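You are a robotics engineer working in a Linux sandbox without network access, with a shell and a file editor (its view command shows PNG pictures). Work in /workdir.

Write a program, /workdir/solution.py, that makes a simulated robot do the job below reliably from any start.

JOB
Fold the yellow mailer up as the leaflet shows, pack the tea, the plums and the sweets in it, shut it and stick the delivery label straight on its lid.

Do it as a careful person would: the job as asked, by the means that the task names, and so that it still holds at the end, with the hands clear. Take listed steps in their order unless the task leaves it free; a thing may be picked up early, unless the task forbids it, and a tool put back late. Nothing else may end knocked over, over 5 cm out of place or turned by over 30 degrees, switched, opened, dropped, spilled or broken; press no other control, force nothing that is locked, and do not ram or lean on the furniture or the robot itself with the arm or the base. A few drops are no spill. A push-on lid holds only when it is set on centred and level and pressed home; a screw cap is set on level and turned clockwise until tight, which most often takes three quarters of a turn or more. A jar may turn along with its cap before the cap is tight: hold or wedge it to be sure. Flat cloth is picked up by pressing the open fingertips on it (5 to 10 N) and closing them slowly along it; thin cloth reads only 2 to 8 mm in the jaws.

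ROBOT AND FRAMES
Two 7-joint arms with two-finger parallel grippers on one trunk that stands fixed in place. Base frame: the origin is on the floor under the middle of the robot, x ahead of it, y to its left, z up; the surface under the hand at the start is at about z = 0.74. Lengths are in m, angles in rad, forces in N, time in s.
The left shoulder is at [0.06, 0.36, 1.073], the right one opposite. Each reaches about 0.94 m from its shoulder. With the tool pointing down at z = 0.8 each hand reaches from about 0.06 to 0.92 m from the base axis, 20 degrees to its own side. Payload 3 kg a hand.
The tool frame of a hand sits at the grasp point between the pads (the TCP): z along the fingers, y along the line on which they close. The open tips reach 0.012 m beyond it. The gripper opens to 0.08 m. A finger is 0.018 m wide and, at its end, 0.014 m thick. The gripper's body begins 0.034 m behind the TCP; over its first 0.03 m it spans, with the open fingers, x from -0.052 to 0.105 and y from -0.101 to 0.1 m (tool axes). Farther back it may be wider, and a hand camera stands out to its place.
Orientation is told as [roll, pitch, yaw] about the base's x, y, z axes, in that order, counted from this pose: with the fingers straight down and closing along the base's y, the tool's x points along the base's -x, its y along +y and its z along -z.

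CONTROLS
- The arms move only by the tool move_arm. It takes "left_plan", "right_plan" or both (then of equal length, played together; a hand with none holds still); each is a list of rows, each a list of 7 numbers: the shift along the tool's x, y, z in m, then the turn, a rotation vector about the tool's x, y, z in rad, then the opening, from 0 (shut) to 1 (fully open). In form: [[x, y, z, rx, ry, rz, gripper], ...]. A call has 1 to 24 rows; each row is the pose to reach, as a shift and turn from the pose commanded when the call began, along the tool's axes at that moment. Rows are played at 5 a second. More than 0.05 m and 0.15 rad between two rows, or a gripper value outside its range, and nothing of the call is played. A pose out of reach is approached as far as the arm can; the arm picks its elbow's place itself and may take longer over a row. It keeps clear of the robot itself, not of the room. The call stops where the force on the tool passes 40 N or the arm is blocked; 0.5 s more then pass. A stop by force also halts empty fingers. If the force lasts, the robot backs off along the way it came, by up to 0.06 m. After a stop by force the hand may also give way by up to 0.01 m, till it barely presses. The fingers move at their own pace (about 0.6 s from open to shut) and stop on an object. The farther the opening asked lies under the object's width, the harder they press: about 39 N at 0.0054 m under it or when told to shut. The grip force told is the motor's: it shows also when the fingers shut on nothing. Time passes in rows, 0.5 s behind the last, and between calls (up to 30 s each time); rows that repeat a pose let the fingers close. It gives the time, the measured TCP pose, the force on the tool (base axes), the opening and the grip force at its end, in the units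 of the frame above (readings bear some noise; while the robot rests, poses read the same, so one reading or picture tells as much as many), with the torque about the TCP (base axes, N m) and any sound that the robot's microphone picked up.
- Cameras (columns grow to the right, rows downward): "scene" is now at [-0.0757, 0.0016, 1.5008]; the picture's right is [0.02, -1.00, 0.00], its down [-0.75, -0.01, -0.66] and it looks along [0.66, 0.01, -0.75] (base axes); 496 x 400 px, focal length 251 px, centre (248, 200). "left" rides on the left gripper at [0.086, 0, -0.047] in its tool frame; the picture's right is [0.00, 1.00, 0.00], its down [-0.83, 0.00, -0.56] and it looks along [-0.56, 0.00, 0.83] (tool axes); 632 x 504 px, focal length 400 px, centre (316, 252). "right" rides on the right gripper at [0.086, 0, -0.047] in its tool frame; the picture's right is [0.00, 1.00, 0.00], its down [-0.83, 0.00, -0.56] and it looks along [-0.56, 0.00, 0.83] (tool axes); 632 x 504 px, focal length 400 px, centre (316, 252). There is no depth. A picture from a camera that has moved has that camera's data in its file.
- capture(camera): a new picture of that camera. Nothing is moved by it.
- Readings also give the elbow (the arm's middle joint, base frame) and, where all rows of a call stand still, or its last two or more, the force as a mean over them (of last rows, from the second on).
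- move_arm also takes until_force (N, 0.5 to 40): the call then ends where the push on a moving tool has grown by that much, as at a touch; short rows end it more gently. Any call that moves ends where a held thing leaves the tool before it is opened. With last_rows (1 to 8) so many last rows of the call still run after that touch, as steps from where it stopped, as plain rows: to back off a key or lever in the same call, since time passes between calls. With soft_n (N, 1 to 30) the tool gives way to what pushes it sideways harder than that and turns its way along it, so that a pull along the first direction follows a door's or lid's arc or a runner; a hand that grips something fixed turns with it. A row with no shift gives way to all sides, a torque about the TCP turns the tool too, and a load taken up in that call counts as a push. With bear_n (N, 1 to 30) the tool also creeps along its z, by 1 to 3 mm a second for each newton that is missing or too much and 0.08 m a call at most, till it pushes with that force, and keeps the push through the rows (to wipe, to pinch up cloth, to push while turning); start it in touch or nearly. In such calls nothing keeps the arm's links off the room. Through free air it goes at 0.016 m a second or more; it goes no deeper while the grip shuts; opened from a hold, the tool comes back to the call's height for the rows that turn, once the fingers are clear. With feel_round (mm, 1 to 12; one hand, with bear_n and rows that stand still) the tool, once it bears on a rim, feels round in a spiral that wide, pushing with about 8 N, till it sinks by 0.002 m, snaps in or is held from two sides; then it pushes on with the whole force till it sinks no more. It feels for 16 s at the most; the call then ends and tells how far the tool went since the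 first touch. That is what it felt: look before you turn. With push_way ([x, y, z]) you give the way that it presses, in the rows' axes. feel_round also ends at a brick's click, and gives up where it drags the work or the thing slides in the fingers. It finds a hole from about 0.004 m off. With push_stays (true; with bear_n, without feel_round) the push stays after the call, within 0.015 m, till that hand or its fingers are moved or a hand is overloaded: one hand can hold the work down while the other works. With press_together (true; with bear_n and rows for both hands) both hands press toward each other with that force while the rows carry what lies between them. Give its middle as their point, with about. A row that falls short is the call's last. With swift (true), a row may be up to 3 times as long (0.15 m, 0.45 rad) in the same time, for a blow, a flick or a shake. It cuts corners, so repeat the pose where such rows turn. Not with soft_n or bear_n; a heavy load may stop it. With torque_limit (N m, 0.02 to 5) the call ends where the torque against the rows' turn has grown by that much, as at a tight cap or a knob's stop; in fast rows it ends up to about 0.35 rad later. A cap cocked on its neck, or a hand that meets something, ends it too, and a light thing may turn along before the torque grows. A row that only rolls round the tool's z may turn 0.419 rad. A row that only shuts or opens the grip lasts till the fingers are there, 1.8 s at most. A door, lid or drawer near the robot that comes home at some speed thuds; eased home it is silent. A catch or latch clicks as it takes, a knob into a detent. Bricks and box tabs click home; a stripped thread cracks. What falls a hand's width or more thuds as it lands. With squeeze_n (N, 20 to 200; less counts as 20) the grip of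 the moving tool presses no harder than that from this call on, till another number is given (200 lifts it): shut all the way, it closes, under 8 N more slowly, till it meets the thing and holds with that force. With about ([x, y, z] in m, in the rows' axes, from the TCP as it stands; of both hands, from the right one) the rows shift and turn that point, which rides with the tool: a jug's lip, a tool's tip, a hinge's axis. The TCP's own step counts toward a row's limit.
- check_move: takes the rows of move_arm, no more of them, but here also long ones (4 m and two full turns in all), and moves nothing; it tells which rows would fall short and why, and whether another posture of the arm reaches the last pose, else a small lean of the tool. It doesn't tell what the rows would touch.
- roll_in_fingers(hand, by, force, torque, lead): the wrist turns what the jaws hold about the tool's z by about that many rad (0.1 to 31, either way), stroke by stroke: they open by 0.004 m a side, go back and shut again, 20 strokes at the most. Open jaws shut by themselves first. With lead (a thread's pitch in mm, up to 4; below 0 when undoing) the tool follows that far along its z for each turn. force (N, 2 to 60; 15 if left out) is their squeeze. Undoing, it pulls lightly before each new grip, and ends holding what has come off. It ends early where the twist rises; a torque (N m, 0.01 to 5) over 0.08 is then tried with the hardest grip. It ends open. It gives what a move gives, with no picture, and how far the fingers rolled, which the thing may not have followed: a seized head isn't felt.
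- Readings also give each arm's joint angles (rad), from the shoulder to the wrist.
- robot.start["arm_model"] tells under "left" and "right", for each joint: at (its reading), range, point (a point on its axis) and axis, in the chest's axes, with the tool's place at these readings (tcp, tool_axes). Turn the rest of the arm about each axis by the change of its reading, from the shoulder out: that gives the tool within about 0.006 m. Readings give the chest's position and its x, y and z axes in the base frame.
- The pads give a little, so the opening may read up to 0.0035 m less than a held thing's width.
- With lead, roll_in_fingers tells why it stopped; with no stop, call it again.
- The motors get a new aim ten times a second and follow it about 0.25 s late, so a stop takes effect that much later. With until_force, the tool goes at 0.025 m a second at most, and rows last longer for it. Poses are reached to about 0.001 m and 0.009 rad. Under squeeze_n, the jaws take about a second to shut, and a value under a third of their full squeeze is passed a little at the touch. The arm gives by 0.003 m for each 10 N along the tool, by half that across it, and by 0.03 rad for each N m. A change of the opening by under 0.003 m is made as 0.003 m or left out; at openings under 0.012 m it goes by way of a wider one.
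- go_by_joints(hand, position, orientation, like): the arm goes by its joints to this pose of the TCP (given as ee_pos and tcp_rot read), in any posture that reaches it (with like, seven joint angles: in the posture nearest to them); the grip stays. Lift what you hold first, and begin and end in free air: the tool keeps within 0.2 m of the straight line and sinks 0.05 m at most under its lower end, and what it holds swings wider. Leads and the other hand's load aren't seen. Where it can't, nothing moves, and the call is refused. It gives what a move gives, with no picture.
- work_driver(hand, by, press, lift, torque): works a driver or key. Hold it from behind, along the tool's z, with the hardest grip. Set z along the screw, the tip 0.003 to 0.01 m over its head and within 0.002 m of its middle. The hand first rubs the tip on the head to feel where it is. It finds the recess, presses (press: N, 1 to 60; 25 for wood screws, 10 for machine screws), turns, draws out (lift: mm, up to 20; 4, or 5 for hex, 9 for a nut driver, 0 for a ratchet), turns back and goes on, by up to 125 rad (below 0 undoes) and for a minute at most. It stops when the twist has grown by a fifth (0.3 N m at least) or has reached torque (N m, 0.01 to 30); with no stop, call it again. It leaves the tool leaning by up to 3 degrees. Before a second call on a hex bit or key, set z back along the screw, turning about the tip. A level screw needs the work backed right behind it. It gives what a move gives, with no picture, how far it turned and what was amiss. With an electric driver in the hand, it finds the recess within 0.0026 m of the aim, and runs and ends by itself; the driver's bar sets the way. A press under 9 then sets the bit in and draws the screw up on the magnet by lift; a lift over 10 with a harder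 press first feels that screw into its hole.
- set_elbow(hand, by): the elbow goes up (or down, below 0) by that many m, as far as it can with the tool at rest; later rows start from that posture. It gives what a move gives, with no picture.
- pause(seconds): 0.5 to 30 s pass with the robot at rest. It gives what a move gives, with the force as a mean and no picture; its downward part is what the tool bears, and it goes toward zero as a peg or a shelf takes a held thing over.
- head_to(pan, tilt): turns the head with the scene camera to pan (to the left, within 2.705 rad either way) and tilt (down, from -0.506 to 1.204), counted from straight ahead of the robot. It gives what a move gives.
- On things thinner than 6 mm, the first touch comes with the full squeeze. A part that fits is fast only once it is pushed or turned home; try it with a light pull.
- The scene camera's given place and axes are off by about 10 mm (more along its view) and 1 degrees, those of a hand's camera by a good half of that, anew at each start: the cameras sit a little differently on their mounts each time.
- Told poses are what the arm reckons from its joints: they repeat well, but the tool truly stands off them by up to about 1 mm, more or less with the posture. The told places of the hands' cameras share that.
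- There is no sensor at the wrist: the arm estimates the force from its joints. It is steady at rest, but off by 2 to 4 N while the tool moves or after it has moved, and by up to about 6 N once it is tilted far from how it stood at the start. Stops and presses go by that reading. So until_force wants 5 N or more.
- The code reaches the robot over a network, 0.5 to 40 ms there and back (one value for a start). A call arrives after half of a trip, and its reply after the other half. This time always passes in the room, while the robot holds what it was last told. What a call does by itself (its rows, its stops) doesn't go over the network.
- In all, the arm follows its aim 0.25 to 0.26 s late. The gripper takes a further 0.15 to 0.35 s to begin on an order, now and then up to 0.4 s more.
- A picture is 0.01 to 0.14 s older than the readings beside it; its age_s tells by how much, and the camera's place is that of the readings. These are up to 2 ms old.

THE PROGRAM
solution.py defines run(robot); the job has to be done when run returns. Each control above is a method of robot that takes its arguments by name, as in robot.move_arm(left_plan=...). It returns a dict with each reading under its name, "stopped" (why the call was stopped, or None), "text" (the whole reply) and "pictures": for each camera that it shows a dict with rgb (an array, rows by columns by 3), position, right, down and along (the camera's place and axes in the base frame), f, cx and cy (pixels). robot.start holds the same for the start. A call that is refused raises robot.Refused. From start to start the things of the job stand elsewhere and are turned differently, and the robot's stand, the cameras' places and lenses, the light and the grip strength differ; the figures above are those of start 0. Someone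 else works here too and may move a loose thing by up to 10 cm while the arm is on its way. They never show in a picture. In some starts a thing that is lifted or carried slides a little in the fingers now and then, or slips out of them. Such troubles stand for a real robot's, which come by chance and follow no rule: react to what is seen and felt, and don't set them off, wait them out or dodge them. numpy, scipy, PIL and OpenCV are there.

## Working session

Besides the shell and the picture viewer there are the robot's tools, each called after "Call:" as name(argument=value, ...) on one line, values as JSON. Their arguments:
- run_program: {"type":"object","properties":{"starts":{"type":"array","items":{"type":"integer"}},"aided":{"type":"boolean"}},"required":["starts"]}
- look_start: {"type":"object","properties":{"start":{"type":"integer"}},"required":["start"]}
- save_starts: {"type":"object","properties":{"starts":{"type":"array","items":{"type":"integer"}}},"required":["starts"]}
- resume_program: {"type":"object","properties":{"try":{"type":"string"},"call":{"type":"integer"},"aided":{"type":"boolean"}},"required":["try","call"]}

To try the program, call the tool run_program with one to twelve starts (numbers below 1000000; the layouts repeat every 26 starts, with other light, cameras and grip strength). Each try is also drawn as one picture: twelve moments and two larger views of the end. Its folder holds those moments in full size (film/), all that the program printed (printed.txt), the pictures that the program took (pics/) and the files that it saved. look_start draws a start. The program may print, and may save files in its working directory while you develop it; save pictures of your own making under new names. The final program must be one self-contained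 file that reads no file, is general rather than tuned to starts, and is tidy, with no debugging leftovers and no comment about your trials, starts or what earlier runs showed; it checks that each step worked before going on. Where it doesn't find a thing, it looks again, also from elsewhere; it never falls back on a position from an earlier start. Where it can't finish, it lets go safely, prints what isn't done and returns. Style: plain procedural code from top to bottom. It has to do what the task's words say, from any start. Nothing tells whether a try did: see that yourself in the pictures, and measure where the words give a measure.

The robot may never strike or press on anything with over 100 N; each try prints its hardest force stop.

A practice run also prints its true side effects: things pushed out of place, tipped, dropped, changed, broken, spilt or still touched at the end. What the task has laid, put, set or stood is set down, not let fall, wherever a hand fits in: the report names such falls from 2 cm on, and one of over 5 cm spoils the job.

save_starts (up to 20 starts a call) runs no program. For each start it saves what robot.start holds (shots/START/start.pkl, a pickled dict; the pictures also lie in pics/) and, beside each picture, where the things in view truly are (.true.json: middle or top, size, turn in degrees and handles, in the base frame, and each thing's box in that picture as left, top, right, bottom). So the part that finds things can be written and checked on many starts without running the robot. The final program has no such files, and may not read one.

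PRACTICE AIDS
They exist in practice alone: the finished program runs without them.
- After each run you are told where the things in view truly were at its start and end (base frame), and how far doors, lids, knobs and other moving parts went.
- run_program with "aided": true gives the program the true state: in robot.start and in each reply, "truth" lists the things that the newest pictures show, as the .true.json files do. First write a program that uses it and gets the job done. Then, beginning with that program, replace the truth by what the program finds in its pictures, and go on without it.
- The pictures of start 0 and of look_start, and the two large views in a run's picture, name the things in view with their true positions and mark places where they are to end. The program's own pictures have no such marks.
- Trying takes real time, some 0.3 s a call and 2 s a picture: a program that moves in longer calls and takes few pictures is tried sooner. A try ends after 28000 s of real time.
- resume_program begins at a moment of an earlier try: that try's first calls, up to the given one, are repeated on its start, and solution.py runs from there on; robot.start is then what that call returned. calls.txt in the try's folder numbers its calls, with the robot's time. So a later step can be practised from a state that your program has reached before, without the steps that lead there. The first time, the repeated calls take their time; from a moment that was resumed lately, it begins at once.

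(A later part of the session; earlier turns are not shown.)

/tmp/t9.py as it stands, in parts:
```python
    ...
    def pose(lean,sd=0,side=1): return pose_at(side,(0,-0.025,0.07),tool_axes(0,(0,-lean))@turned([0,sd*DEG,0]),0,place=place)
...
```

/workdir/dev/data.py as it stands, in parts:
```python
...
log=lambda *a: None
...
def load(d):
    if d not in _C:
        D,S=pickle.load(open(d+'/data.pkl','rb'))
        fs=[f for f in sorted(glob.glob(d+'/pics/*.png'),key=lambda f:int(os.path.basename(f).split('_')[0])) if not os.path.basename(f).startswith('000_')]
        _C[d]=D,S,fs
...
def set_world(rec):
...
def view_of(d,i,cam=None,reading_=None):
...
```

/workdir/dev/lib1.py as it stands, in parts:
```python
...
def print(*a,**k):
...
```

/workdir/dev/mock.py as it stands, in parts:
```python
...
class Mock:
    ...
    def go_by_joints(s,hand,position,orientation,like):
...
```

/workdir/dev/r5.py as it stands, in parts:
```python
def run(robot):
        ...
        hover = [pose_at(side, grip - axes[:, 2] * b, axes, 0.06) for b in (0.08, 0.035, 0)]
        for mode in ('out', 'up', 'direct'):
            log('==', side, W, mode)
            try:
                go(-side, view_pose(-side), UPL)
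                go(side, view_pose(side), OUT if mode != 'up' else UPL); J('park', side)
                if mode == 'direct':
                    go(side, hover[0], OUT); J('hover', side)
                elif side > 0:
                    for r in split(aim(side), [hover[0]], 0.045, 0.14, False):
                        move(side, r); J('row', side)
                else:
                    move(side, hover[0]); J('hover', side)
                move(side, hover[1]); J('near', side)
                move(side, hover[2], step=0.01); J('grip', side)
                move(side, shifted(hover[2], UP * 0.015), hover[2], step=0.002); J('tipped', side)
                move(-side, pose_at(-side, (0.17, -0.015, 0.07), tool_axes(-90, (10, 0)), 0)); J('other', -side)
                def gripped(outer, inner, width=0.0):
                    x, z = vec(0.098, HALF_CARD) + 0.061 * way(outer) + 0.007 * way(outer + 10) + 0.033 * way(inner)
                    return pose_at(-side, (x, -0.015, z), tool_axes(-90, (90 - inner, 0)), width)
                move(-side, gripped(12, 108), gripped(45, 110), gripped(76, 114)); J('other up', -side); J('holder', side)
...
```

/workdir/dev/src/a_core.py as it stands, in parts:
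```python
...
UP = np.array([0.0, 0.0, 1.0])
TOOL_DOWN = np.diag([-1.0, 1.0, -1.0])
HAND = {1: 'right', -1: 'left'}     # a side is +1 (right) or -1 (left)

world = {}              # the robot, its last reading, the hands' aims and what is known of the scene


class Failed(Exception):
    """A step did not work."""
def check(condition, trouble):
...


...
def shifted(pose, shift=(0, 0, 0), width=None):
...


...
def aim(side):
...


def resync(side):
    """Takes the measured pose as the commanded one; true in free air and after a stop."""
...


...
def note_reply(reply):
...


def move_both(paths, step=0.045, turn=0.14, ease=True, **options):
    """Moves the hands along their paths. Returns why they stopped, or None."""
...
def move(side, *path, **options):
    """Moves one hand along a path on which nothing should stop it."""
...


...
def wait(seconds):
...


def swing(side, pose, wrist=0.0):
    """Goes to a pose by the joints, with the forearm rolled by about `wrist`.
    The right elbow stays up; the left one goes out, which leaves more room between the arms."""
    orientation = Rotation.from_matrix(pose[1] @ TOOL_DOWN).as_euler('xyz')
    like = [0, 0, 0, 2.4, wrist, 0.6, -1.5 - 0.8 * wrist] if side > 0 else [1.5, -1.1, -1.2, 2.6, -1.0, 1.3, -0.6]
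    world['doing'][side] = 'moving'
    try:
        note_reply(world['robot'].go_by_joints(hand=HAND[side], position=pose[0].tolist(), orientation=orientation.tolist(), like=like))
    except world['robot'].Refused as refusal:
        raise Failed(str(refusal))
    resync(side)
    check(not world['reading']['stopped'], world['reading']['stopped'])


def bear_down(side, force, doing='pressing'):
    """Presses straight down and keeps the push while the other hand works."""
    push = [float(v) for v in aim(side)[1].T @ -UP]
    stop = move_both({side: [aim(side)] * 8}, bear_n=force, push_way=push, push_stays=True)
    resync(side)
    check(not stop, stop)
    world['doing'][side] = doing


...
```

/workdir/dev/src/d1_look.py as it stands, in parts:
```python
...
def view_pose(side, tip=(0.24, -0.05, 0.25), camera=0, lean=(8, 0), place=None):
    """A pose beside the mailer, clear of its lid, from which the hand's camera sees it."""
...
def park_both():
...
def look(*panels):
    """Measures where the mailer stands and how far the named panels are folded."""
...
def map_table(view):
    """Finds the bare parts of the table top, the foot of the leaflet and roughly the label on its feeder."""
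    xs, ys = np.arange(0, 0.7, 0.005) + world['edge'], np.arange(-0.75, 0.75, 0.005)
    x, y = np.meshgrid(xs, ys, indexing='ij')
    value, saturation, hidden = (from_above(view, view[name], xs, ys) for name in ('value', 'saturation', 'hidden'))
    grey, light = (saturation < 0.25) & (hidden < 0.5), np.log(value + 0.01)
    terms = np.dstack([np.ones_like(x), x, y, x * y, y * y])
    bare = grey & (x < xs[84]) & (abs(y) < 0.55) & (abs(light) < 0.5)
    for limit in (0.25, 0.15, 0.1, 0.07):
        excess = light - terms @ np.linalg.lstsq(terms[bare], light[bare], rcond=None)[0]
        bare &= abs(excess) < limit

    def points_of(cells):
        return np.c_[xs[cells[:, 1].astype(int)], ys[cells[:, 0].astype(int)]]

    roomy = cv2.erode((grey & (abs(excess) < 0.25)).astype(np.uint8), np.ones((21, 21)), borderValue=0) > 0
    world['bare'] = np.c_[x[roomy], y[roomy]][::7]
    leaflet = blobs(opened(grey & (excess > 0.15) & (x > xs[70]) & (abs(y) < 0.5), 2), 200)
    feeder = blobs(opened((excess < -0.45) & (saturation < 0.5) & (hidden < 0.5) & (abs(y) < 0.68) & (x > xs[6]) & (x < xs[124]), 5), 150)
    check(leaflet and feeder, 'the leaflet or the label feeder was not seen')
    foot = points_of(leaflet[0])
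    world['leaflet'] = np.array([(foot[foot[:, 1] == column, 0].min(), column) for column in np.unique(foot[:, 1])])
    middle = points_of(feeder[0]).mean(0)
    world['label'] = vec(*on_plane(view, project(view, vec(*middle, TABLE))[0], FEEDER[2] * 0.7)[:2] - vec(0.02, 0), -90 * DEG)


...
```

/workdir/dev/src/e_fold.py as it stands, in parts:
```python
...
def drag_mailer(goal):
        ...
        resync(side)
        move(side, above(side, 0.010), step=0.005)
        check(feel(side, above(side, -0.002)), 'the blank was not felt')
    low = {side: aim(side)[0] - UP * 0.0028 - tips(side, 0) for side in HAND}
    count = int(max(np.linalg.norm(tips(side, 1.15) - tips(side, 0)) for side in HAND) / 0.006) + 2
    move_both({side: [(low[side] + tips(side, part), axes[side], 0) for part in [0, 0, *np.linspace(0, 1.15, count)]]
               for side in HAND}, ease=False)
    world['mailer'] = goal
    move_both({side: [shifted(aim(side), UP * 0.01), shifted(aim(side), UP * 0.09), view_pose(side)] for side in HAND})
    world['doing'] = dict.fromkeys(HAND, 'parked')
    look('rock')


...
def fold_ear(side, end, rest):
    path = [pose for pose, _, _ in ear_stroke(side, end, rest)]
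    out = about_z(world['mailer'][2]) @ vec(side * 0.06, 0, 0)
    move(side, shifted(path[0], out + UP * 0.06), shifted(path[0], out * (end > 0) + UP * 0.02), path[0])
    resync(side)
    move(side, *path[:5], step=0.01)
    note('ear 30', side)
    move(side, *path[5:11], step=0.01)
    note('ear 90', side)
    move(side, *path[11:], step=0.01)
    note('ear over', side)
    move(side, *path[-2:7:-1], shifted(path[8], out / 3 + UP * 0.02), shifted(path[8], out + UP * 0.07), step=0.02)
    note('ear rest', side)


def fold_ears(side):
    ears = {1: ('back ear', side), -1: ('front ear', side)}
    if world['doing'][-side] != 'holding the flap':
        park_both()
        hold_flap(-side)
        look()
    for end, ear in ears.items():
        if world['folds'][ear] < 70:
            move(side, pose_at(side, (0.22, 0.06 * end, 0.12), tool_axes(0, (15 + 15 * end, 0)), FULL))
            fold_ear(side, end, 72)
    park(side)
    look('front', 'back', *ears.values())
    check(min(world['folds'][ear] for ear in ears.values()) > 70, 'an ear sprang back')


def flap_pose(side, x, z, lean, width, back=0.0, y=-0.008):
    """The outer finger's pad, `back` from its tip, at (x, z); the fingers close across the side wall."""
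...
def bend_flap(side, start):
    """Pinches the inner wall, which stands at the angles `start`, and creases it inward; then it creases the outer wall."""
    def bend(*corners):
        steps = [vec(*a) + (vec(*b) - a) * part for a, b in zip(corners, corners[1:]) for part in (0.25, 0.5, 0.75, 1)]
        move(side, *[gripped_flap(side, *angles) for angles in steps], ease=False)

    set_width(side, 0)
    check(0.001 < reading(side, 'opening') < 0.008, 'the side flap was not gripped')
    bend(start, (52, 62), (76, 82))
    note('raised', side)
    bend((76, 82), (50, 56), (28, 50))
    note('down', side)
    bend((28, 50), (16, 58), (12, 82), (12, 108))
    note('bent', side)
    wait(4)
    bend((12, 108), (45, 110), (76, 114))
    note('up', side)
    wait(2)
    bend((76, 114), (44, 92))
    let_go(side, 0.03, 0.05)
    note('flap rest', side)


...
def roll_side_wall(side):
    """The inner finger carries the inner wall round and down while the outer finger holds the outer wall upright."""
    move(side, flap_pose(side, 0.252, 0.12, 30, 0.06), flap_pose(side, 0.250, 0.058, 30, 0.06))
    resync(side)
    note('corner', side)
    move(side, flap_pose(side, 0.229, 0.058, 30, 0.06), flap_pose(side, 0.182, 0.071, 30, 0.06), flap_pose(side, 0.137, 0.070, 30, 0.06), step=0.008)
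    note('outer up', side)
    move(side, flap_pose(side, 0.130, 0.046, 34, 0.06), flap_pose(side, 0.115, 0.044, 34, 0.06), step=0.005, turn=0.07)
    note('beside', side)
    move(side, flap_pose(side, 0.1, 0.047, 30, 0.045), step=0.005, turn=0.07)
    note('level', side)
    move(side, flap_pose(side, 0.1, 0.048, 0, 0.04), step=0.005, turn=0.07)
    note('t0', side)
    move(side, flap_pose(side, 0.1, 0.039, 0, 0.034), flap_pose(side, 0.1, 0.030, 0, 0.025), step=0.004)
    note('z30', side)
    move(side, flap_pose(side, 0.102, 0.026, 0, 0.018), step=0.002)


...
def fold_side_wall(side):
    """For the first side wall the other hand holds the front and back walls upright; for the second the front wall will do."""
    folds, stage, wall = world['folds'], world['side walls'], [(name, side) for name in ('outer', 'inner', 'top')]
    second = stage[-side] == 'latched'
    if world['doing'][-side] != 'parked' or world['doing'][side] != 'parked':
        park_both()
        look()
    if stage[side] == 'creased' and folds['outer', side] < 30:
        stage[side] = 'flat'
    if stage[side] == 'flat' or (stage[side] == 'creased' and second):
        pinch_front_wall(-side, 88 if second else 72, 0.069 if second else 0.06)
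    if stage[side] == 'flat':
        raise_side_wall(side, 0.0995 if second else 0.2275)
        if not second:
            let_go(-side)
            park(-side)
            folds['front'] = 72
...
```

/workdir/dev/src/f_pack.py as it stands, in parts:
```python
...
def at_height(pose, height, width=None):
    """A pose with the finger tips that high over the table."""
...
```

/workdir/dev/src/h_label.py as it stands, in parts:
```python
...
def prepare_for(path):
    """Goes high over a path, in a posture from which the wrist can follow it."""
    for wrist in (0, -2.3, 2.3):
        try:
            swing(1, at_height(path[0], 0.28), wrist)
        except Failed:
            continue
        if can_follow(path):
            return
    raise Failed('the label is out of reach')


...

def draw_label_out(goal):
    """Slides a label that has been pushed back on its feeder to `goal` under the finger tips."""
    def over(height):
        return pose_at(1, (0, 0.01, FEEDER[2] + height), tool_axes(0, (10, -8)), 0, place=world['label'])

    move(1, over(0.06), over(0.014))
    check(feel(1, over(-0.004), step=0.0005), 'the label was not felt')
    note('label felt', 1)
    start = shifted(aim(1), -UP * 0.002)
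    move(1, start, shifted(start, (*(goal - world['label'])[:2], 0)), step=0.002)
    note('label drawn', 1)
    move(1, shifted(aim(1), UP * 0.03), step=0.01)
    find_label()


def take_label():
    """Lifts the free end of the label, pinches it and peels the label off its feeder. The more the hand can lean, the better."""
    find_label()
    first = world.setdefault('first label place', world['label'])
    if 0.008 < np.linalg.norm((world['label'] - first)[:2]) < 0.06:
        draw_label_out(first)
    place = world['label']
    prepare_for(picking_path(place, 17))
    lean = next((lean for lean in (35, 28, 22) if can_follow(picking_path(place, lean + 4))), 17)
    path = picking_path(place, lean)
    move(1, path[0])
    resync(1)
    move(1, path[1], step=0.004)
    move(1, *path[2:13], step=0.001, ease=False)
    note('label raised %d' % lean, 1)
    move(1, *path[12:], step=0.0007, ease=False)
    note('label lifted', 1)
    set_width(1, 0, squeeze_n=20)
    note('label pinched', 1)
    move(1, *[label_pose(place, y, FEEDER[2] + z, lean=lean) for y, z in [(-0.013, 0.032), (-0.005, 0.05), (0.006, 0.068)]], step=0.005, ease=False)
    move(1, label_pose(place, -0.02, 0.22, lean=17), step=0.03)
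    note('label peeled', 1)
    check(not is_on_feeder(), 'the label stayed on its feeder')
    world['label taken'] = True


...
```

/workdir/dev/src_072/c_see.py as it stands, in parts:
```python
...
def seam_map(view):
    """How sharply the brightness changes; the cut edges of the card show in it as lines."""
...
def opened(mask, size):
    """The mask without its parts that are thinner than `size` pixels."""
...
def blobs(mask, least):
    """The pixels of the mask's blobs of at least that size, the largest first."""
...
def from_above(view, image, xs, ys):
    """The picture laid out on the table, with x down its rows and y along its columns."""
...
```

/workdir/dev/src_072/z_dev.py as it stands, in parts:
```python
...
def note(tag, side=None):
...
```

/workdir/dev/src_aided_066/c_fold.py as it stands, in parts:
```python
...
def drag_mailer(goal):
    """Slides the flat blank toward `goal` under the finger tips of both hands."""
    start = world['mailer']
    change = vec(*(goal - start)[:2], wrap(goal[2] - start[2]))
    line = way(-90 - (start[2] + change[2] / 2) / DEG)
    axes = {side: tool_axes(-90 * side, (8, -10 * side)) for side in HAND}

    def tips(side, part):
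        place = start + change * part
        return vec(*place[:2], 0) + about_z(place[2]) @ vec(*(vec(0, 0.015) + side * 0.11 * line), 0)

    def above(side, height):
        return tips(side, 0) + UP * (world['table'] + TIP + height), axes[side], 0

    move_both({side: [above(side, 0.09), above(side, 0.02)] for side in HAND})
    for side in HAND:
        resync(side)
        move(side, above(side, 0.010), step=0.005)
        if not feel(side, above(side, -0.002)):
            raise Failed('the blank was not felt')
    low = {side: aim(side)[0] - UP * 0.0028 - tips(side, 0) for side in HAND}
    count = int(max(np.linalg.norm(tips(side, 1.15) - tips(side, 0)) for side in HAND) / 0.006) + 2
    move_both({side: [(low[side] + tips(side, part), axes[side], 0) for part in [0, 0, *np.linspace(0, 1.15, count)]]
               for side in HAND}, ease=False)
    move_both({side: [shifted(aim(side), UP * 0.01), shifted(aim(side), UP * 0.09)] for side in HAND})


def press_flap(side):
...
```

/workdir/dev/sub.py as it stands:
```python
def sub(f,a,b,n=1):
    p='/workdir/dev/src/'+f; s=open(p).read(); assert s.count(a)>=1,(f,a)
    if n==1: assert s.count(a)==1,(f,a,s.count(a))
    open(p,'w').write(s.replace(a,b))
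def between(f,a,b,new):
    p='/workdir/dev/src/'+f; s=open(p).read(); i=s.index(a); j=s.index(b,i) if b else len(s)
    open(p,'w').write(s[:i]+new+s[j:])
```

```bash
cd /workdir && python3 - <<'E'
exec(open('dev/sub.py').read())
between('a_core.py','def swing(side','def bear_down','''def swing(side, pose, like=None):
    """Goes to a pose by the joints, in the posture nearest to `like`."""
    orientation = Rotation.from_matrix(pose[1] @ TOOL_DOWN).as_euler('xyz')
    world['doing'][side] = 'moving'
    try:
        note_reply(world['robot'].go_by_joints(hand=HAND[side], position=pose[0].tolist(), orientation=orientation.tolist(),
                                               like=like or POSTURES[side]))
    except world['robot'].Refused as refusal:
        raise Failed(str(refusal))
    resync(side)
    check(not world['reading']['stopped'], world['reading']['stopped'])


''')
sub('a_core.py','''
world = {} ''','''
# The right elbow stays up; the left one goes out, which leaves more room between the arms.
POSTURES = {1: [0, 0, 0, 2.4, 0, 0.6, -1.5], -1: [1.5, -1.1, -1.2, 2.6, -1.0, 1.3, -0.6]}
RIGHT_ELBOW_IN = [1.7, 0.8, -1.0, 2.2, 1.6, 1.0, -1.5]      # keeps the wrist bent while the hand leans toward its shoulder

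world = {} ''')
sub('h_label.py',"swing(1, at_height(path[0], 0.28), wrist)","swing(1, at_height(path[0], 0.28), POSTURES[1][:4] + [wrist, 0.6, -1.5 - 0.8 * wrist])")
between('h_label.py','def draw_label_out','def take_label','')
sub('h_label.py','''    first = world.setdefault('first label place', world['label'])
    if 0.008 < np.linalg.norm((world['label'] - first)[:2]) < 0.06:
        draw_label_out(first)
''','')
sub('e_fold.py','''    note('ear over', side)
''','''    note('ear over', side)
    wait(4)
''')
sub('e_fold.py','''        look()
    for end, ear in ears.items():
''','''        look()
    if side > 0:
        swing(side, view_pose(side), RIGHT_ELBOW_IN)
    for end, ear in ears.items():
''')
sub('e_fold.py','''    note('up', side)
    wait(2)''','''    note('up', side)
    wait(5)''')
sub('e_fold.py','''    move(side, flap_pose(side, 0.130, 0.046, 34, 0.06), flap_pose(side, 0.115, 0.044, 34, 0.06), step=0.005, turn=0.07)
''','''    move(side, flap_pose(side, 0.130, 0.046, 34, 0.06), flap_pose(side, 0.115, 0.044, 34, 0.06), step=0.005, turn=0.07, until_force=13)
''')
sub('e_fold.py',"folds['outer', side] < 30:\n        stage","folds['outer', side] < 37:\n        stage")
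E
sed -n 10,32p runs/075_start29/log.txt | cut -c1-250; echo; sed -n 1,40p runs/075_start44/log.txt | cut -c1-250
```

```text
t22 c19 DONE choosing where to work
    plums at [-142. -176.   11.] tilt 0 err [-0.6 -0.1] 0.7
    plums at [-142. -176.   11.] tilt 0 err [-0.5 -0.5] 0.7
t32 c26 gripped plums: M[0,-1,0]t0 | l[-1,1,1]w39.8 
    sweets at [-269. -115.    9.] tilt 0 err [ 0.4 -1.2] 0.5
    sweets at [-269. -115.    9.] tilt 0 err [ 0.8 -1.1] 0.6
t60 c40 gripped sweets: M[0,-1,0]t0 | l[0,0,1]w39.4 
   TEXT 54 left hand out of reach, approached as far as the arm can: row 2 (row 2: the arm would meet the robot's body; short by 0.025 m and 0.0 rad)
t92 c57 LOOK3 fit0.83 at 0.337 0.083 -90 err[-0.5,-1.8,0.7] rock=0+0 || 
   STOP 58 stopped in row 4 (left hand): the force on the tool passed its limit at 49 N (the readings are from after the 
   FAILED crease_back_wall () stopped in row 4 (left hand): the force on the tool passed its limit at 49 N (the readings are from after the stop); the commanded pose is now the measured one
t93 c59 at failure: M[4,5,3]t0 | l[0,0,3]w49.6 
t98 c65 LOOK3 fit0.85 at 0.342 0.077 -86 err[0.1,-0.5,0.2] back=-0+0 rock=0+0 || 
t112 c75 LOOK3 fit0.88 at 0.339 0.092 -90 err[0.3,-0.4,0.1] rock=0+0 || 
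t129 c82 edge 18: M[1,3,-0]t16 back=16 Lout=2 front=5 | l[-2,-3,21]w49.6 r[-1,-3,0]w79.9 
t132 c83 edge 36: M[1,11,-0]t34 back=33 | l[-2,-2,22]w49.6 r[1,-3,1]w79.9 
t134 c84 edge 54: M[1,24,-0]t52 back=51 | l[-2,-2,22]w49.6 r[0,-2,0]w67.7 
t156 c95 LOOK3 fit0.92 at 0.340 0.091 -90 err[0.6,0.1,0.3] back=19+1 rock=19+1 || back=19 front=1
t156 c95 DONE creasing the back wall
t167 c101 LOOK2 fit0.87 at 0.340 0.091 -90 err[0.3,-0.1,0.1]  || Lout=1
t175 c104 edge 24: M[-0,1,1]t0 front=21 | l[-4,-3,27]w59.8 r[1,-3,-2]w79.2 
t177 c105 edge 78: M[-0,2,1]t0 front=74 | l[-4,-2,28]w59.8 r[-1,-4,-1]w33.7 
t179 c106 edge 132: M[-0,2,1]t0 front=128 | l[-3,-1,26]w59.8 r[2,-2,6]w30.6 

survey [[305, 278], [312, 279], [306, 284], [250, 242], [261, 255], [302, 271], [271, 243], [289, 258], [307, 279]] [array([  3.7,  -0.6,  14.6, -14.3,  12.5,  -1.1]), array([-2.5, -4.1, -2.5,  1.3, 10.1,  2.1]), array([ -0.9,  -2.1,   1.7,  -1.4,  -
label [ 0.5822 -0.3501  2.6933] (0.05993626266717911, 0.052088916301727295) [[54, 9]] 1.7405108
label [ 0.5692 -0.3436 -2.0195] (0.06240272894501686, 0.07165084779262543) [[54, 53]] 1.6884848
t25 edge 0.2388 mailer [ 0.4515 -0.0924  6.171 ] leaflet [ 0.7088 -0.495   0.7338 -0.03  ] bare 1767
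    tea at [113. 357.  12.] tilt 0 err [-6.1 -3.3] 3.8
    plums at [-126.  519.   11.] tilt 0 err [-6.6 -3. ] 3.6
    sweets at [-182.  324.    9.] tilt 0 err [-4.3 -4.4] -3.4
   label err [-0.8  1.4] 0.3
t25 c21 DONE finding the things
plan 8.76 -1 -1 [  0.338  -0.    -90.   ] [  0.48   0.12 -96.  ] [   0.525    0.1   -108.   ]
t25 c21 DONE choosing where to work
    tea at [113. 357.  12.] tilt 0 err [ 0.8 -1.2] 0.4
    tea at [113. 357.  12.] tilt 0 err [ 1.1 -0.8] 0.4
t34 c28 gripped tea: M[-1,0,-1]t0 | l[1,1,0]w42.5 
    sweets at [-182.  324.    9.] tilt 0 err [ 0.8 -0.2] -0.3
    sweets at [-182.  324.    9.] tilt 0 err [ 1.2 -1. ] -0.1
t59 c42 gripped sweets: M[-1,0,-1]t0 | l[0,1,0]w39.5 
t93 c59 LOOK3 fit0.88 at 0.411 -0.049 -37 err[0.7,-0.0,-0.1] rock=0-0 || 
t111 c69 LOOK3 fit0.90 at 0.373 -0.016 -66 err[0.5,-0.4,0.5] rock=0-0 || 
t128 c79 LOOK3 fit0.88 at 0.336 0.004 -90 err[0.6,-0.2,0.6] rock=0-0 || 
t145 c86 edge 18: M[-1,2,-1]t16 back=16 front=5 Rout=3 | l[-2,-1,-5]w79.8 r[3,-3,21]w50.5 
t148 c87 edge 36: M[-1,10,-1]t34 back=34 | l[-2,-2,-2]w79.5 r[2,-3,21]w50.5 
t150 c88 edge 54: M[-1,23,-1]t52 back=52 | l[0,0,-3]w67.0 r[2,-2,21]w50.5 
t174 c99 LOOK3 fit0.89 at 0.337 0.004 -90 err[0.4,-0.1,0.5] back=19+1 rock=19+1 || back=19 front=1 Rout=1
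t174 c99 DONE creasing the back wall
t185 c105 LOOK2 fit0.78 at 0.337 0.004 -90 err[1.3,0.5,0.7]  || 
t193 c108 edge 24: M[-1,1,-1]t0 front=20 | l[-2,-2,-5]w79.0 r[3,-5,28]w60.2 
t195 c109 edge 78: M[-0,2,-2]t0 front=70 | l[-2,-2,-2]w41.3 r[2,-5,29]w60.2 
t198 c110 edge 132: M[-0,2,-2]t0 front=128 | l[-1,-3,2]w30.5 r[2,-4,28]w60.2 
t218 c116 LOOK2 fit0.96 at 0.340 0.005 -90 err[0.9,0.4,-0.2] front=76+4 || front=76
   STOP 118 stopped in row 1 (right hand): the force on the tool passed its limit at 53 N (the readings are from after the
   FAILED raise_front_wall () stopped in row 1 (right hand): the force on the tool passed its limit at 53 N (the readings are from after the stop); the commanded pose is now the measured one
t225 c119 at failure: M[1,-1,-1]t0 | l[0,-1,-1]w59.5 r[-1,0,4]w60.0 
t238 c128 LOOK3 fit0.91 at 0.341 0.004 -91 err[0.5,0.1,0.6] front=76+3 back=20-0 rock=20-0 || 
t250 c134 LOOK2 fit0.96 at 0.340 0.004 -91 err[1.5,0.8,0.6]  || 
t258 c137 pinched front: M[-0,-0,-1]t0 front=80 | l[-1,-1,0]w3.0 r[6,-5,27]w59.7 
t268 c143 LOOK2 fit0.84 at 0.480 0.120 -96 err[-0.1,0.2,0.1]  || 
t284 c153 LOOK2 fit0.90 at 0.480 0.120 -96 err[1.7,1.3,0.1] front=76+2 || front=76
t284 c153 DONE raising the front wall
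t292 c156 wing: M[1,-2,-0]t0 lid=6 Lwin=3 back=48 | l[-2,1,-2]w69.5 r[4,-4,25]w80.0 
```

```bash
cd /workdir && sed -n 48,62p runs/075_start29/calls.txt | tr '\n' ';'; cat > /tmp/v4.py <<'E'
exec(open('/workdir/dev/data.py').read())
D,S,fs=load('runs/075_start29')
ims=[]
for i,s in enumerate(S):
    if 54<=s['call']<=66 and s['camera']=='scene':
        r=s['reading']; print(s['call'],np.array(r['left_joint angles']),np.array(r['left_elbow']),np.array(r['left_ee_pos']),np.array(r['left_tcp_rot']))
        ims.append(Image.open(fs[i]).convert('RGB'))
D,S,fs=load('runs/075_start44'); ims=ims[:2]+[Image.open(fs[i]).convert('RGB') for i in (0,1)]
W=Image.new('RGB',(992,800))
for k,im in enumerate(ims): W.paste(im,(496*(k%2),400*(k//2)))
W.save('m1.png')
E
python3 /tmp/v4.py
```

```text
48 78.1 s move_arm;49 79.2 s move_arm;50 81.7 s move_arm;51 83.0 s move_arm;52 85.6 s move_arm;53 91.0 s move_arm;54 91.8 s move_arm;55 91.8 s capture;56 91.9 s capture;57 91.9 s capture;58 93.3 s move_arm;59 93.3 s capture;60 94.4 s move_arm;61 96.9 s move_arm;62 98.0 s go_by_joints;55 [ 1.763 -1.368 -1.936  2.815 -1.672  1.119 -0.188] [0.196  0.6551 1.108 ] [0.3084 0.1887 0.7798] [-0.147 -0.168 -1.552]
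59 [ 1.977 -1.414 -1.939  2.714 -1.632  1.21   0.185] [0.256  0.621  1.0931] [0.3061 0.1574 0.7633] [-0.209 -0.021 -1.305]
63 [ 1.318 -1.33  -1.182  2.672 -1.031  1.415 -0.684] [0.059  0.6691 1.1791] [0.4171 0.3222 1.0023] [ 0.002 -0.141 -1.561]
```

View /workdir/m1.png

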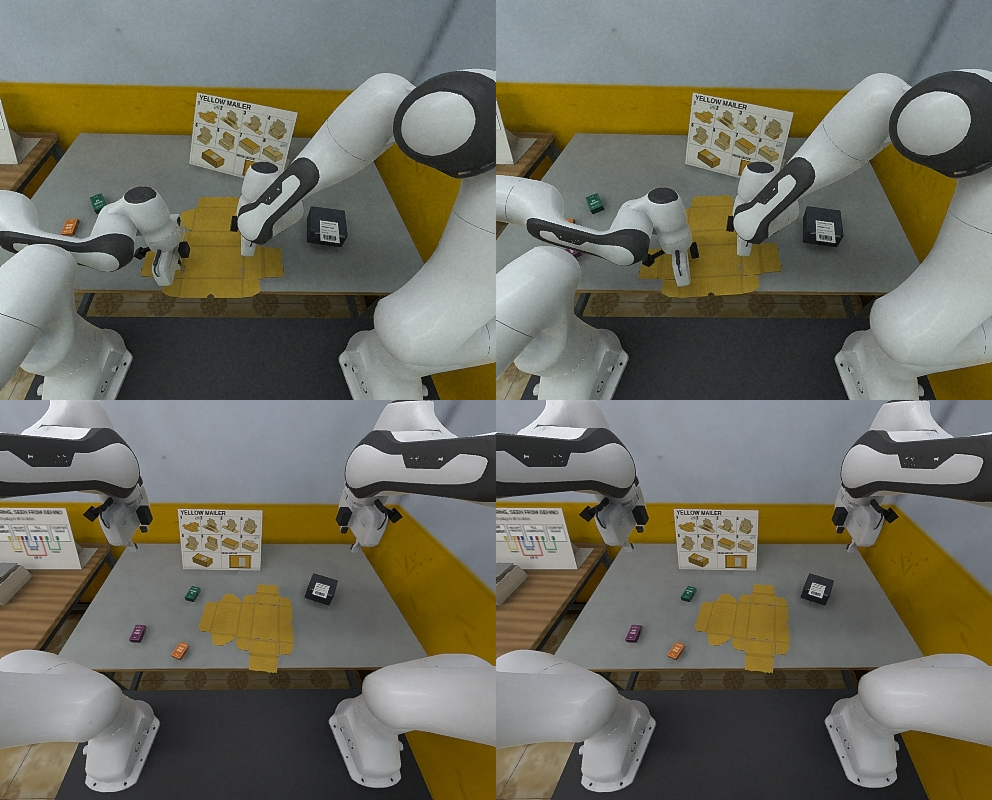

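```bash
cd /workdir && sed -n 1,110p dev/src/c_see.py; grep -h "leaflet" runs/07[0-9]_*/log.txt | grep edge | sed 's/.*edge/edge/' | cut -c1-120; ls -d runs/07*/data.pkl | tr '\n' ' '
```

```text
# ---------------------------------------------------------------- seeing
# A thing is a list of convex solids. Its place and its angles are found by fitting their outline to a colour map.

HUES = {'mailer': (32, 64, 0.62), 'sweets': (8, 33, 0.45), 'tea': (80, 190, 0.22), 'plums': (275, 350, 0.22)}
CAMERAS = ('scene', 'left', 'right')


def project(view, points, mount=None):
    """Pixels and depths of points. `mount` is how far the camera sits off its told place and axes."""
    mount = world['mounts'][view['camera']] if mount is None else mount
    local = ((points - view['position']) @ view['axes'] - mount[:3]) @ turned(mount[3:])
    depth = np.maximum(local[..., 2], 0.005)
    return view['centre'] + view['f'] * local[..., :2] / depth[..., None], depth


def on_plane(view, pixels, height=0.0):
    """Where the rays of pixels meet the level plane at `height` over the table."""
    mount = world['mounts'][view['camera']]
    rays = np.concatenate([(pixels - view['centre']) / view['f'], np.ones_like(pixels[..., :1])], -1)
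    rays = rays @ (view['axes'] @ turned(mount[3:])).T
    eye = view['position'] + view['axes'] @ mount[:3]
    return eye + rays * (TABLE + height - eye[2]) / np.minimum(rays[..., 2:], -0.01)


def sample(image, pixels):
    pixels = np.asarray(pixels, np.float32)
    return cv2.remap(image, pixels[..., 0], pixels[..., 1], cv2.INTER_LINEAR, borderMode=cv2.BORDER_REPLICATE)


def painted(view, solids, shrink=1):
    """The pixels that the solids cover, in a picture `shrink` times smaller."""
    mask = np.zeros([n // shrink for n in view['value'].shape], np.uint8)
    for solid in solids:
        pixels, depth = project(view, solid)
        if depth.min() > 0.01:
            cv2.fillConvexPoly(mask, cv2.convexHull((((pixels + 0.5) / shrink - 0.5) * 8).astype(np.int32)), 1, shift=3)
    return mask > 0


def pixel_grid(view):
    rows, columns = view['value'].shape
    return np.dstack(np.meshgrid(np.arange(columns), np.arange(rows))).astype(float)


def make_view(camera, picture, arms):
    """A picture with the pixels that show the table and those that an arm hides.
    Its colours are balanced on the grey of the table in that camera's first picture."""
    rgb = picture['rgb'].astype(np.float32)
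    view = {'camera': camera, 'position': np.array(picture['position']), 'f': picture['f'],
            'axes': np.array([picture['right'], picture['down'], picture['along']]).T,
            'centre': vec(picture['cx'], picture['cy']) - 0.5, 'value': rgb.max(2)}
    view['hidden'] = painted(view, arms)
    ground = on_plane(view, pixel_grid(view))
    view['table'] = (abs(ground[..., 0] - world['edge'] - 0.25) < 0.25) & (abs(ground[..., 1]) < 0.57)
    usable = view['table'] & ~view['hidden']
    if camera not in world['greys']:
        seen = cv2.blur(rgb, (5, 5))[usable][::7]
        blue = seen[:, 2] / (seen.sum(1) + 1)
        world['greys'][camera] = np.median(seen[blue > np.percentile(blue, 90) - 0.05], 0)
    grey = world['greys'][camera]
    hue, saturation, value = cv2.split(cv2.cvtColor(cv2.GaussianBlur(rgb * (grey.mean() / grey), (0, 0), 0.6), cv2.COLOR_RGB2HSV))
    plain = value[usable & (saturation < 0.15)]
    view.update(hue=hue, saturation=saturation * value / (value + 8), value=value / (np.median(plain) if len(plain) > 5000 else grey.mean()))
    return view


def take_view(camera):
    picture = world['robot'].capture(camera=camera)['pictures'][camera]
    arms = [solid for side in HAND for solid in finger_solids(side) + arm_solids(side) * (HAND[side] != camera)]
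    return make_view(camera, picture, arms)


def colour_map(view, name):
    """About 1 where the picture has the colour of that thing, 0 on the table."""
    low, high, saturation = HUES[name]
    return (view['saturation'] / saturation * ((view['hue'] > low) & (view['hue'] < high))).astype(np.float32)


def seam_map(view):
    """How sharply the brightness changes; the cut edges of the card show in it as lines."""
    sharpness = cv2.morphologyEx(np.log(view['value'] + 0.1), cv2.MORPH_GRADIENT, np.ones((3, 3)))
    return cv2.GaussianBlur(np.minimum(sharpness, 0.4), (0, 0), 1.5) * ~view['hidden']


def outline_samples(view, solids, mount):
    """Points along the common outline of the solids: the two corners each lies between, its part of the way, its normal."""
    corners = np.vstack(solids)
    pixels, depth = project(view, corners, mount)
    hulls, pairs, parts = [], [], []
    for first, solid in zip(np.cumsum([0] + [len(s) for s in solids]), solids):
        if depth[first:first + len(solid)].min() < 0.02:
            continue
        hull = first + cv2.convexHull(pixels[first:first + len(solid)].astype(np.float32), returnPoints=False).ravel()
        hulls.append(hull)
        for a, b in zip(hull, np.roll(hull, -1)):
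            count = int(np.linalg.norm(corners[a] - corners[b]) / 0.005) * (np.linalg.norm(pixels[a] - pixels[b]) > 2)
            pairs += [(a, b)] * count
            parts += list((np.arange(count) + 0.5) / max(count, 1))
    pairs, parts = np.array(pairs, int).reshape(-1, 2), np.array(parts)[:, None]

    def normals_of(a, b):
        along = pixels[b] - pixels[a]
        return along[:, ::-1] * vec(1, -1) / (np.linalg.norm(along, axis=1, keepdims=True) + 1e-9)

    normals = normals_of(*pairs.T)
    spots = project(view, corners[pairs[:, 0]] * (1 - parts) + corners[pairs[:, 1]] * parts, mount)[0]
    keep = ((spots > 4) & (spots < vec(*view['value'].shape[::-1]) - 5)).all(1)
    for hull in hulls:
        sides = normals_of(hull, np.roll(hull, -1))
        for out in (0.3, 3.5):
edge 0.3387 mailer [ 0.5285 -0.0425  4.4689] leaflet [ 1.0137 -0.16    1.0287  0.305 ] bare 1788
edge 0.2405 mailer [0.4603 0.0971 4.5827] leaflet [ 0.6855 -0.495   0.7155 -0.04  ] bare 1682
edge 0.3404 mailer [0.5401 0.1209 4.9927] leaflet [0.8804 0.015  1.0054 0.5   ] bare 1719
edge 0.2399 mailer [0.3828 0.1245 4.1539] leaflet [ 0.9149 -0.215   0.8949  0.25  ] bare 1815
edge 0.2909 mailer [0.3781 0.0138 4.6791] leaflet [ 0.9009 -0.205   0.9859  0.26  ] bare 1965
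edge 0.2875 mailer [0.5093 0.083  5.5596] leaflet [0.8575 0.085  0.9725 0.385 ] bare 1677
edge 0.2889 mailer [0.4018 0.1356 4.3712] leaflet [ 0.8589 -0.075   0.9789  0.415 ] bare 1802
edge 0.3891 mailer [ 0.5646 -0.1435  1.5704] leaflet [0.9241 0.09   1.0541 0.22  ] bare 2022
edge 0.3392 mailer [0.5389 0.1231 4.9893] leaflet [0.8942 0.02   1.0092 0.5   ] bare 1699
edge 0.2893 mailer [ 0.4837 -0.0702  4.6745] leaflet [ 0.9693 -0.225   0.9743  0.245 ] bare 1722
edge 0.2909 mailer [0.378  0.0139 4.679 ] leaflet [ 0.9009 -0.205   0.9859  0.26  ] bare 1966
edge 0.2884 mailer [0.5095 0.0826 5.5621] leaflet [0.8584 0.085  0.9684 0.385 ] bare 1682
edge 0.2889 mailer [0.4018 0.1357 4.3709] leaflet [ 0.8589 -0.075   0.9789  0.415 ] bare 1806
edge 0.2374 mailer [0.3985 0.1529 4.512 ] leaflet [ 0.8674 -0.085   0.9174  0.38  ] bare 1817
edge 0.3914 mailer [ 0.5664 -0.1581  1.9022] leaflet [ 1.0064 -0.115   1.0814  0.16  ] bare 2029
edge 0.2900 mailer [0.6021 0.0823 5.5894] leaflet [ 0.95  -0.11   0.97   0.345] bare 2089
edge 0.2864 mailer [0.4784 0.1025 4.3726] leaflet [ 0.9614 -0.17    0.9714  0.295 ] bare 1869
edge 0.2874 mailer [0.5091 0.0824 5.563 ] leaflet [0.8574 0.075  0.9824 0.39  ] bare 1671
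edge 0.2377 mailer [0.3988 0.1528 4.5133] leaflet [ 0.8777 -0.085   0.9127  0.38  ] bare 1813
edge 0.3382 mailer [ 0.4756 -0.0021  5.0893] leaflet [ 0.8932 -0.165   0.9982  0.14  ] bare 2024
edge 0.2400 mailer [0.3826 0.1249 4.1516] leaflet [ 0.935 -0.22   0.9    0.25 ] bare 1815
edge 0.2890 mailer [0.4018 0.1356 4.3714] leaflet [ 0.859 -0.075  0.979  0.415] bare 1804
edge 0.2388 mailer [ 0.4515 -0.0924  6.171 ] leaflet [ 0.7088 -0.495   0.7338 -0.03  ] bare 1767
edge 0.2379 mailer [0.4599 0.0963 4.5834] leaflet [ 0.6879 -0.495   0.7729 -0.205 ] bare 1723
edge 0.3392 mailer [0.5388 0.123  4.9892] leaflet [0.8942 0.02   1.0092 0.5   ] bare 1700
runs/071_start2/data.pkl runs/071_start22/data.pkl runs/071_start23/data.pkl runs/072_start29/data.pkl runs/072_start35/data.pkl runs/072_start39/data.pkl runs/072_start42/data.pkl runs/072_start46/data.pkl runs/072_start49/data.pkl runs/073_start33/data.pkl runs/073_start35/data.pkl runs/073_start39/data.pkl runs/073_start42/data.pkl runs/073_start43/data.pkl runs/073_start50/data.pkl runs/074_start26/data.pkl runs/074_start32/data.pkl runs/074_start39/data.pkl runs/074_start43/data.pkl runs/075_start27/data.pkl runs/075_start29/data.pkl runs/075_start42/data.pkl runs/075_start44/data.pkl runs/075_start48/data.pkl runs/075_start49/data.pkl 
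```

```bash
cd /workdir && grep -n "def from_above" -A8 dev/src/c_see.py; grep -n "def blobs" -A10 dev/src/c_see.py; grep -n "def opened" -A3 dev/src/c_see.py; cat > /tmp/v5.py <<'E'
exec(open('/workdir/dev/data.py').read())
L=json.load(open('/workdir/dev/layouts.json'))
tiles=[]
for d in ['075_start44','075_start29','075_start49','073_start43','072_start46','074_start32']:
    d='runs/'+d; D,S,fs=load(d); rec=[r for r in D if r['kind']=='survey'][0]; set_world(rec)
    view=view_of(d,1)
    xs, ys = np.arange(0, 0.7, 0.005) + world['edge'], np.arange(-0.75, 0.75, 0.005)
    x, y = np.meshgrid(xs, ys, indexing='ij')
    value, saturation, hidden = (from_above(view, view[name], xs, ys) for name in ('value', 'saturation', 'hidden'))
    grey, light = (saturation < 0.25) & (hidden < 0.5), np.log(value + 0.01)
    terms = np.dstack([np.ones_like(x), x, y, x * y, y * y])
    bare = grey & (x < xs[84]) & (abs(y) < 0.55) & (abs(light) < 0.5)
    for limit in (0.25, 0.15, 0.1, 0.07):
        excess = light - terms @ np.linalg.lstsq(terms[bare], light[bare], rcond=None)[0]
        bare &= abs(excess) < limit
    seam=from_above(view,seam_map(view).astype(np.float32),xs,ys)
    t=np.hstack([np.clip(128+excess*300,0,255),np.clip(seam*800,0,255),(grey&(excess>0.15))*255])[::-1,::-1]
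    tiles.append(t)
Image.fromarray(np.vstack(tiles).astype(np.uint8)).save('m1.png')
E
python3 /tmp/v5.py
```

```text
215:def from_above(view, image, xs, ys):
216-    """The picture laid out on the table, with x down its rows and y along its columns."""
217-    x, y = np.meshgrid(xs, ys, indexing='ij')
218-    return sample(image.astype(np.float32), project(view, np.dstack([x, y, np.full_like(x, TABLE)]))[0])
219-
220-
208:def blobs(mask, least):
209-    """The pixels of the mask's blobs of at least that size, the largest first."""
210-    count, labels, stats, _ = cv2.connectedComponentsWithStats(mask.astype(np.uint8))
211-    order = [i for i in 1 + np.argsort(-stats[1:, cv2.CC_STAT_AREA]) if stats[i, cv2.CC_STAT_AREA] >= least]
212-    return [np.argwhere(labels == i)[:, ::-1].astype(float) for i in order[:10]]
213-
214-
215-def from_above(view, image, xs, ys):
216-    """The picture laid out on the table, with x down its rows and y along its columns."""
217-    x, y = np.meshgrid(xs, ys, indexing='ij')
218-    return sample(image.astype(np.float32), project(view, np.dstack([x, y, np.full_like(x, TABLE)]))[0])
203:def opened(mask, size):
204-    """The mask without its parts that are thinner than `size` pixels."""
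205-    return cv2.morphologyEx(mask.astype(np.uint8), cv2.MORPH_OPEN, np.ones((size, size)))
206-
```

View /workdir/m1.png

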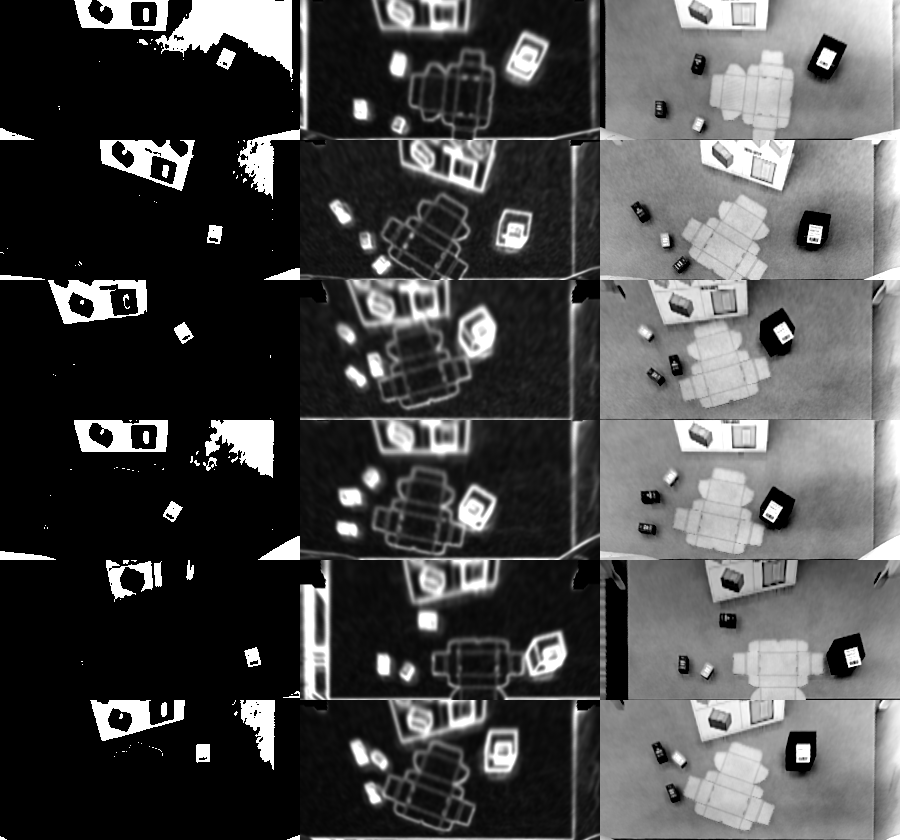

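```bash
cd /workdir && python3 - <<'E'
exec(open('dev/sub.py').read())
sub('d1_look.py',"    leaflet = blobs(opened(grey & (excess > 0.15) & (x > xs[70]) & (abs(y) < 0.5), 2), 200)\n",
"    printed = grey & (excess > 0.08) & (from_above(view, seam_map(view), xs, ys) > 0.12) & (x > xs[70]) & (abs(y) < 0.52)\n    leaflet = blobs(cv2.morphologyEx(opened(printed, 2), cv2.MORPH_CLOSE, np.ones((5, 5))), 200)\n")
sub('e_fold.py','''    move_both({side: [shifted(aim(side), UP * 0.01), shifted(aim(side), UP * 0.09), view_pose(side)] for side in HAND})
    world['doing'] = dict.fromkeys(HAND, 'parked')
''','''    move_both({side: [shifted(aim(side), UP * 0.01), shifted(aim(side), UP * 0.09)] for side in HAND})
    park_both()
''')
E
cat > /tmp/v5.py <<'E'
exec(open('/workdir/dev/data.py').read())
tiles=[]
for d in sorted(glob.glob('runs/07*/data.pkl'))[1:]:
    d=os.path.dirname(d); D,S,fs=load(d); rec=[r for r in D if r['kind']=='survey'][0]; set_world(rec)
    view=view_of(d,1)
    xs, ys = np.arange(0, 0.7, 0.005) + world['edge'], np.arange(-0.75, 0.75, 0.005)
    t=np.dstack([from_above(view,view['rgb'][...,k],xs,ys) for k in range(3)])
    try:
        map_table(view)
        for p in world['leaflet']: t[int(round((p[0]-xs[0])/0.005)),int(round((p[1]-ys[0])/0.005))]=(255,0,0)
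    except Failed as e: print(d,e)
    tiles.append(t[:40:-1,::-1][:, 30:270])
Image.fromarray(np.vstack([np.hstack(tiles[i:i+4]) for i in range(0,24,4)]).astype(np.uint8)).save('m1.png')
E
python3 /tmp/v5.py
```

```text
(no output)
```

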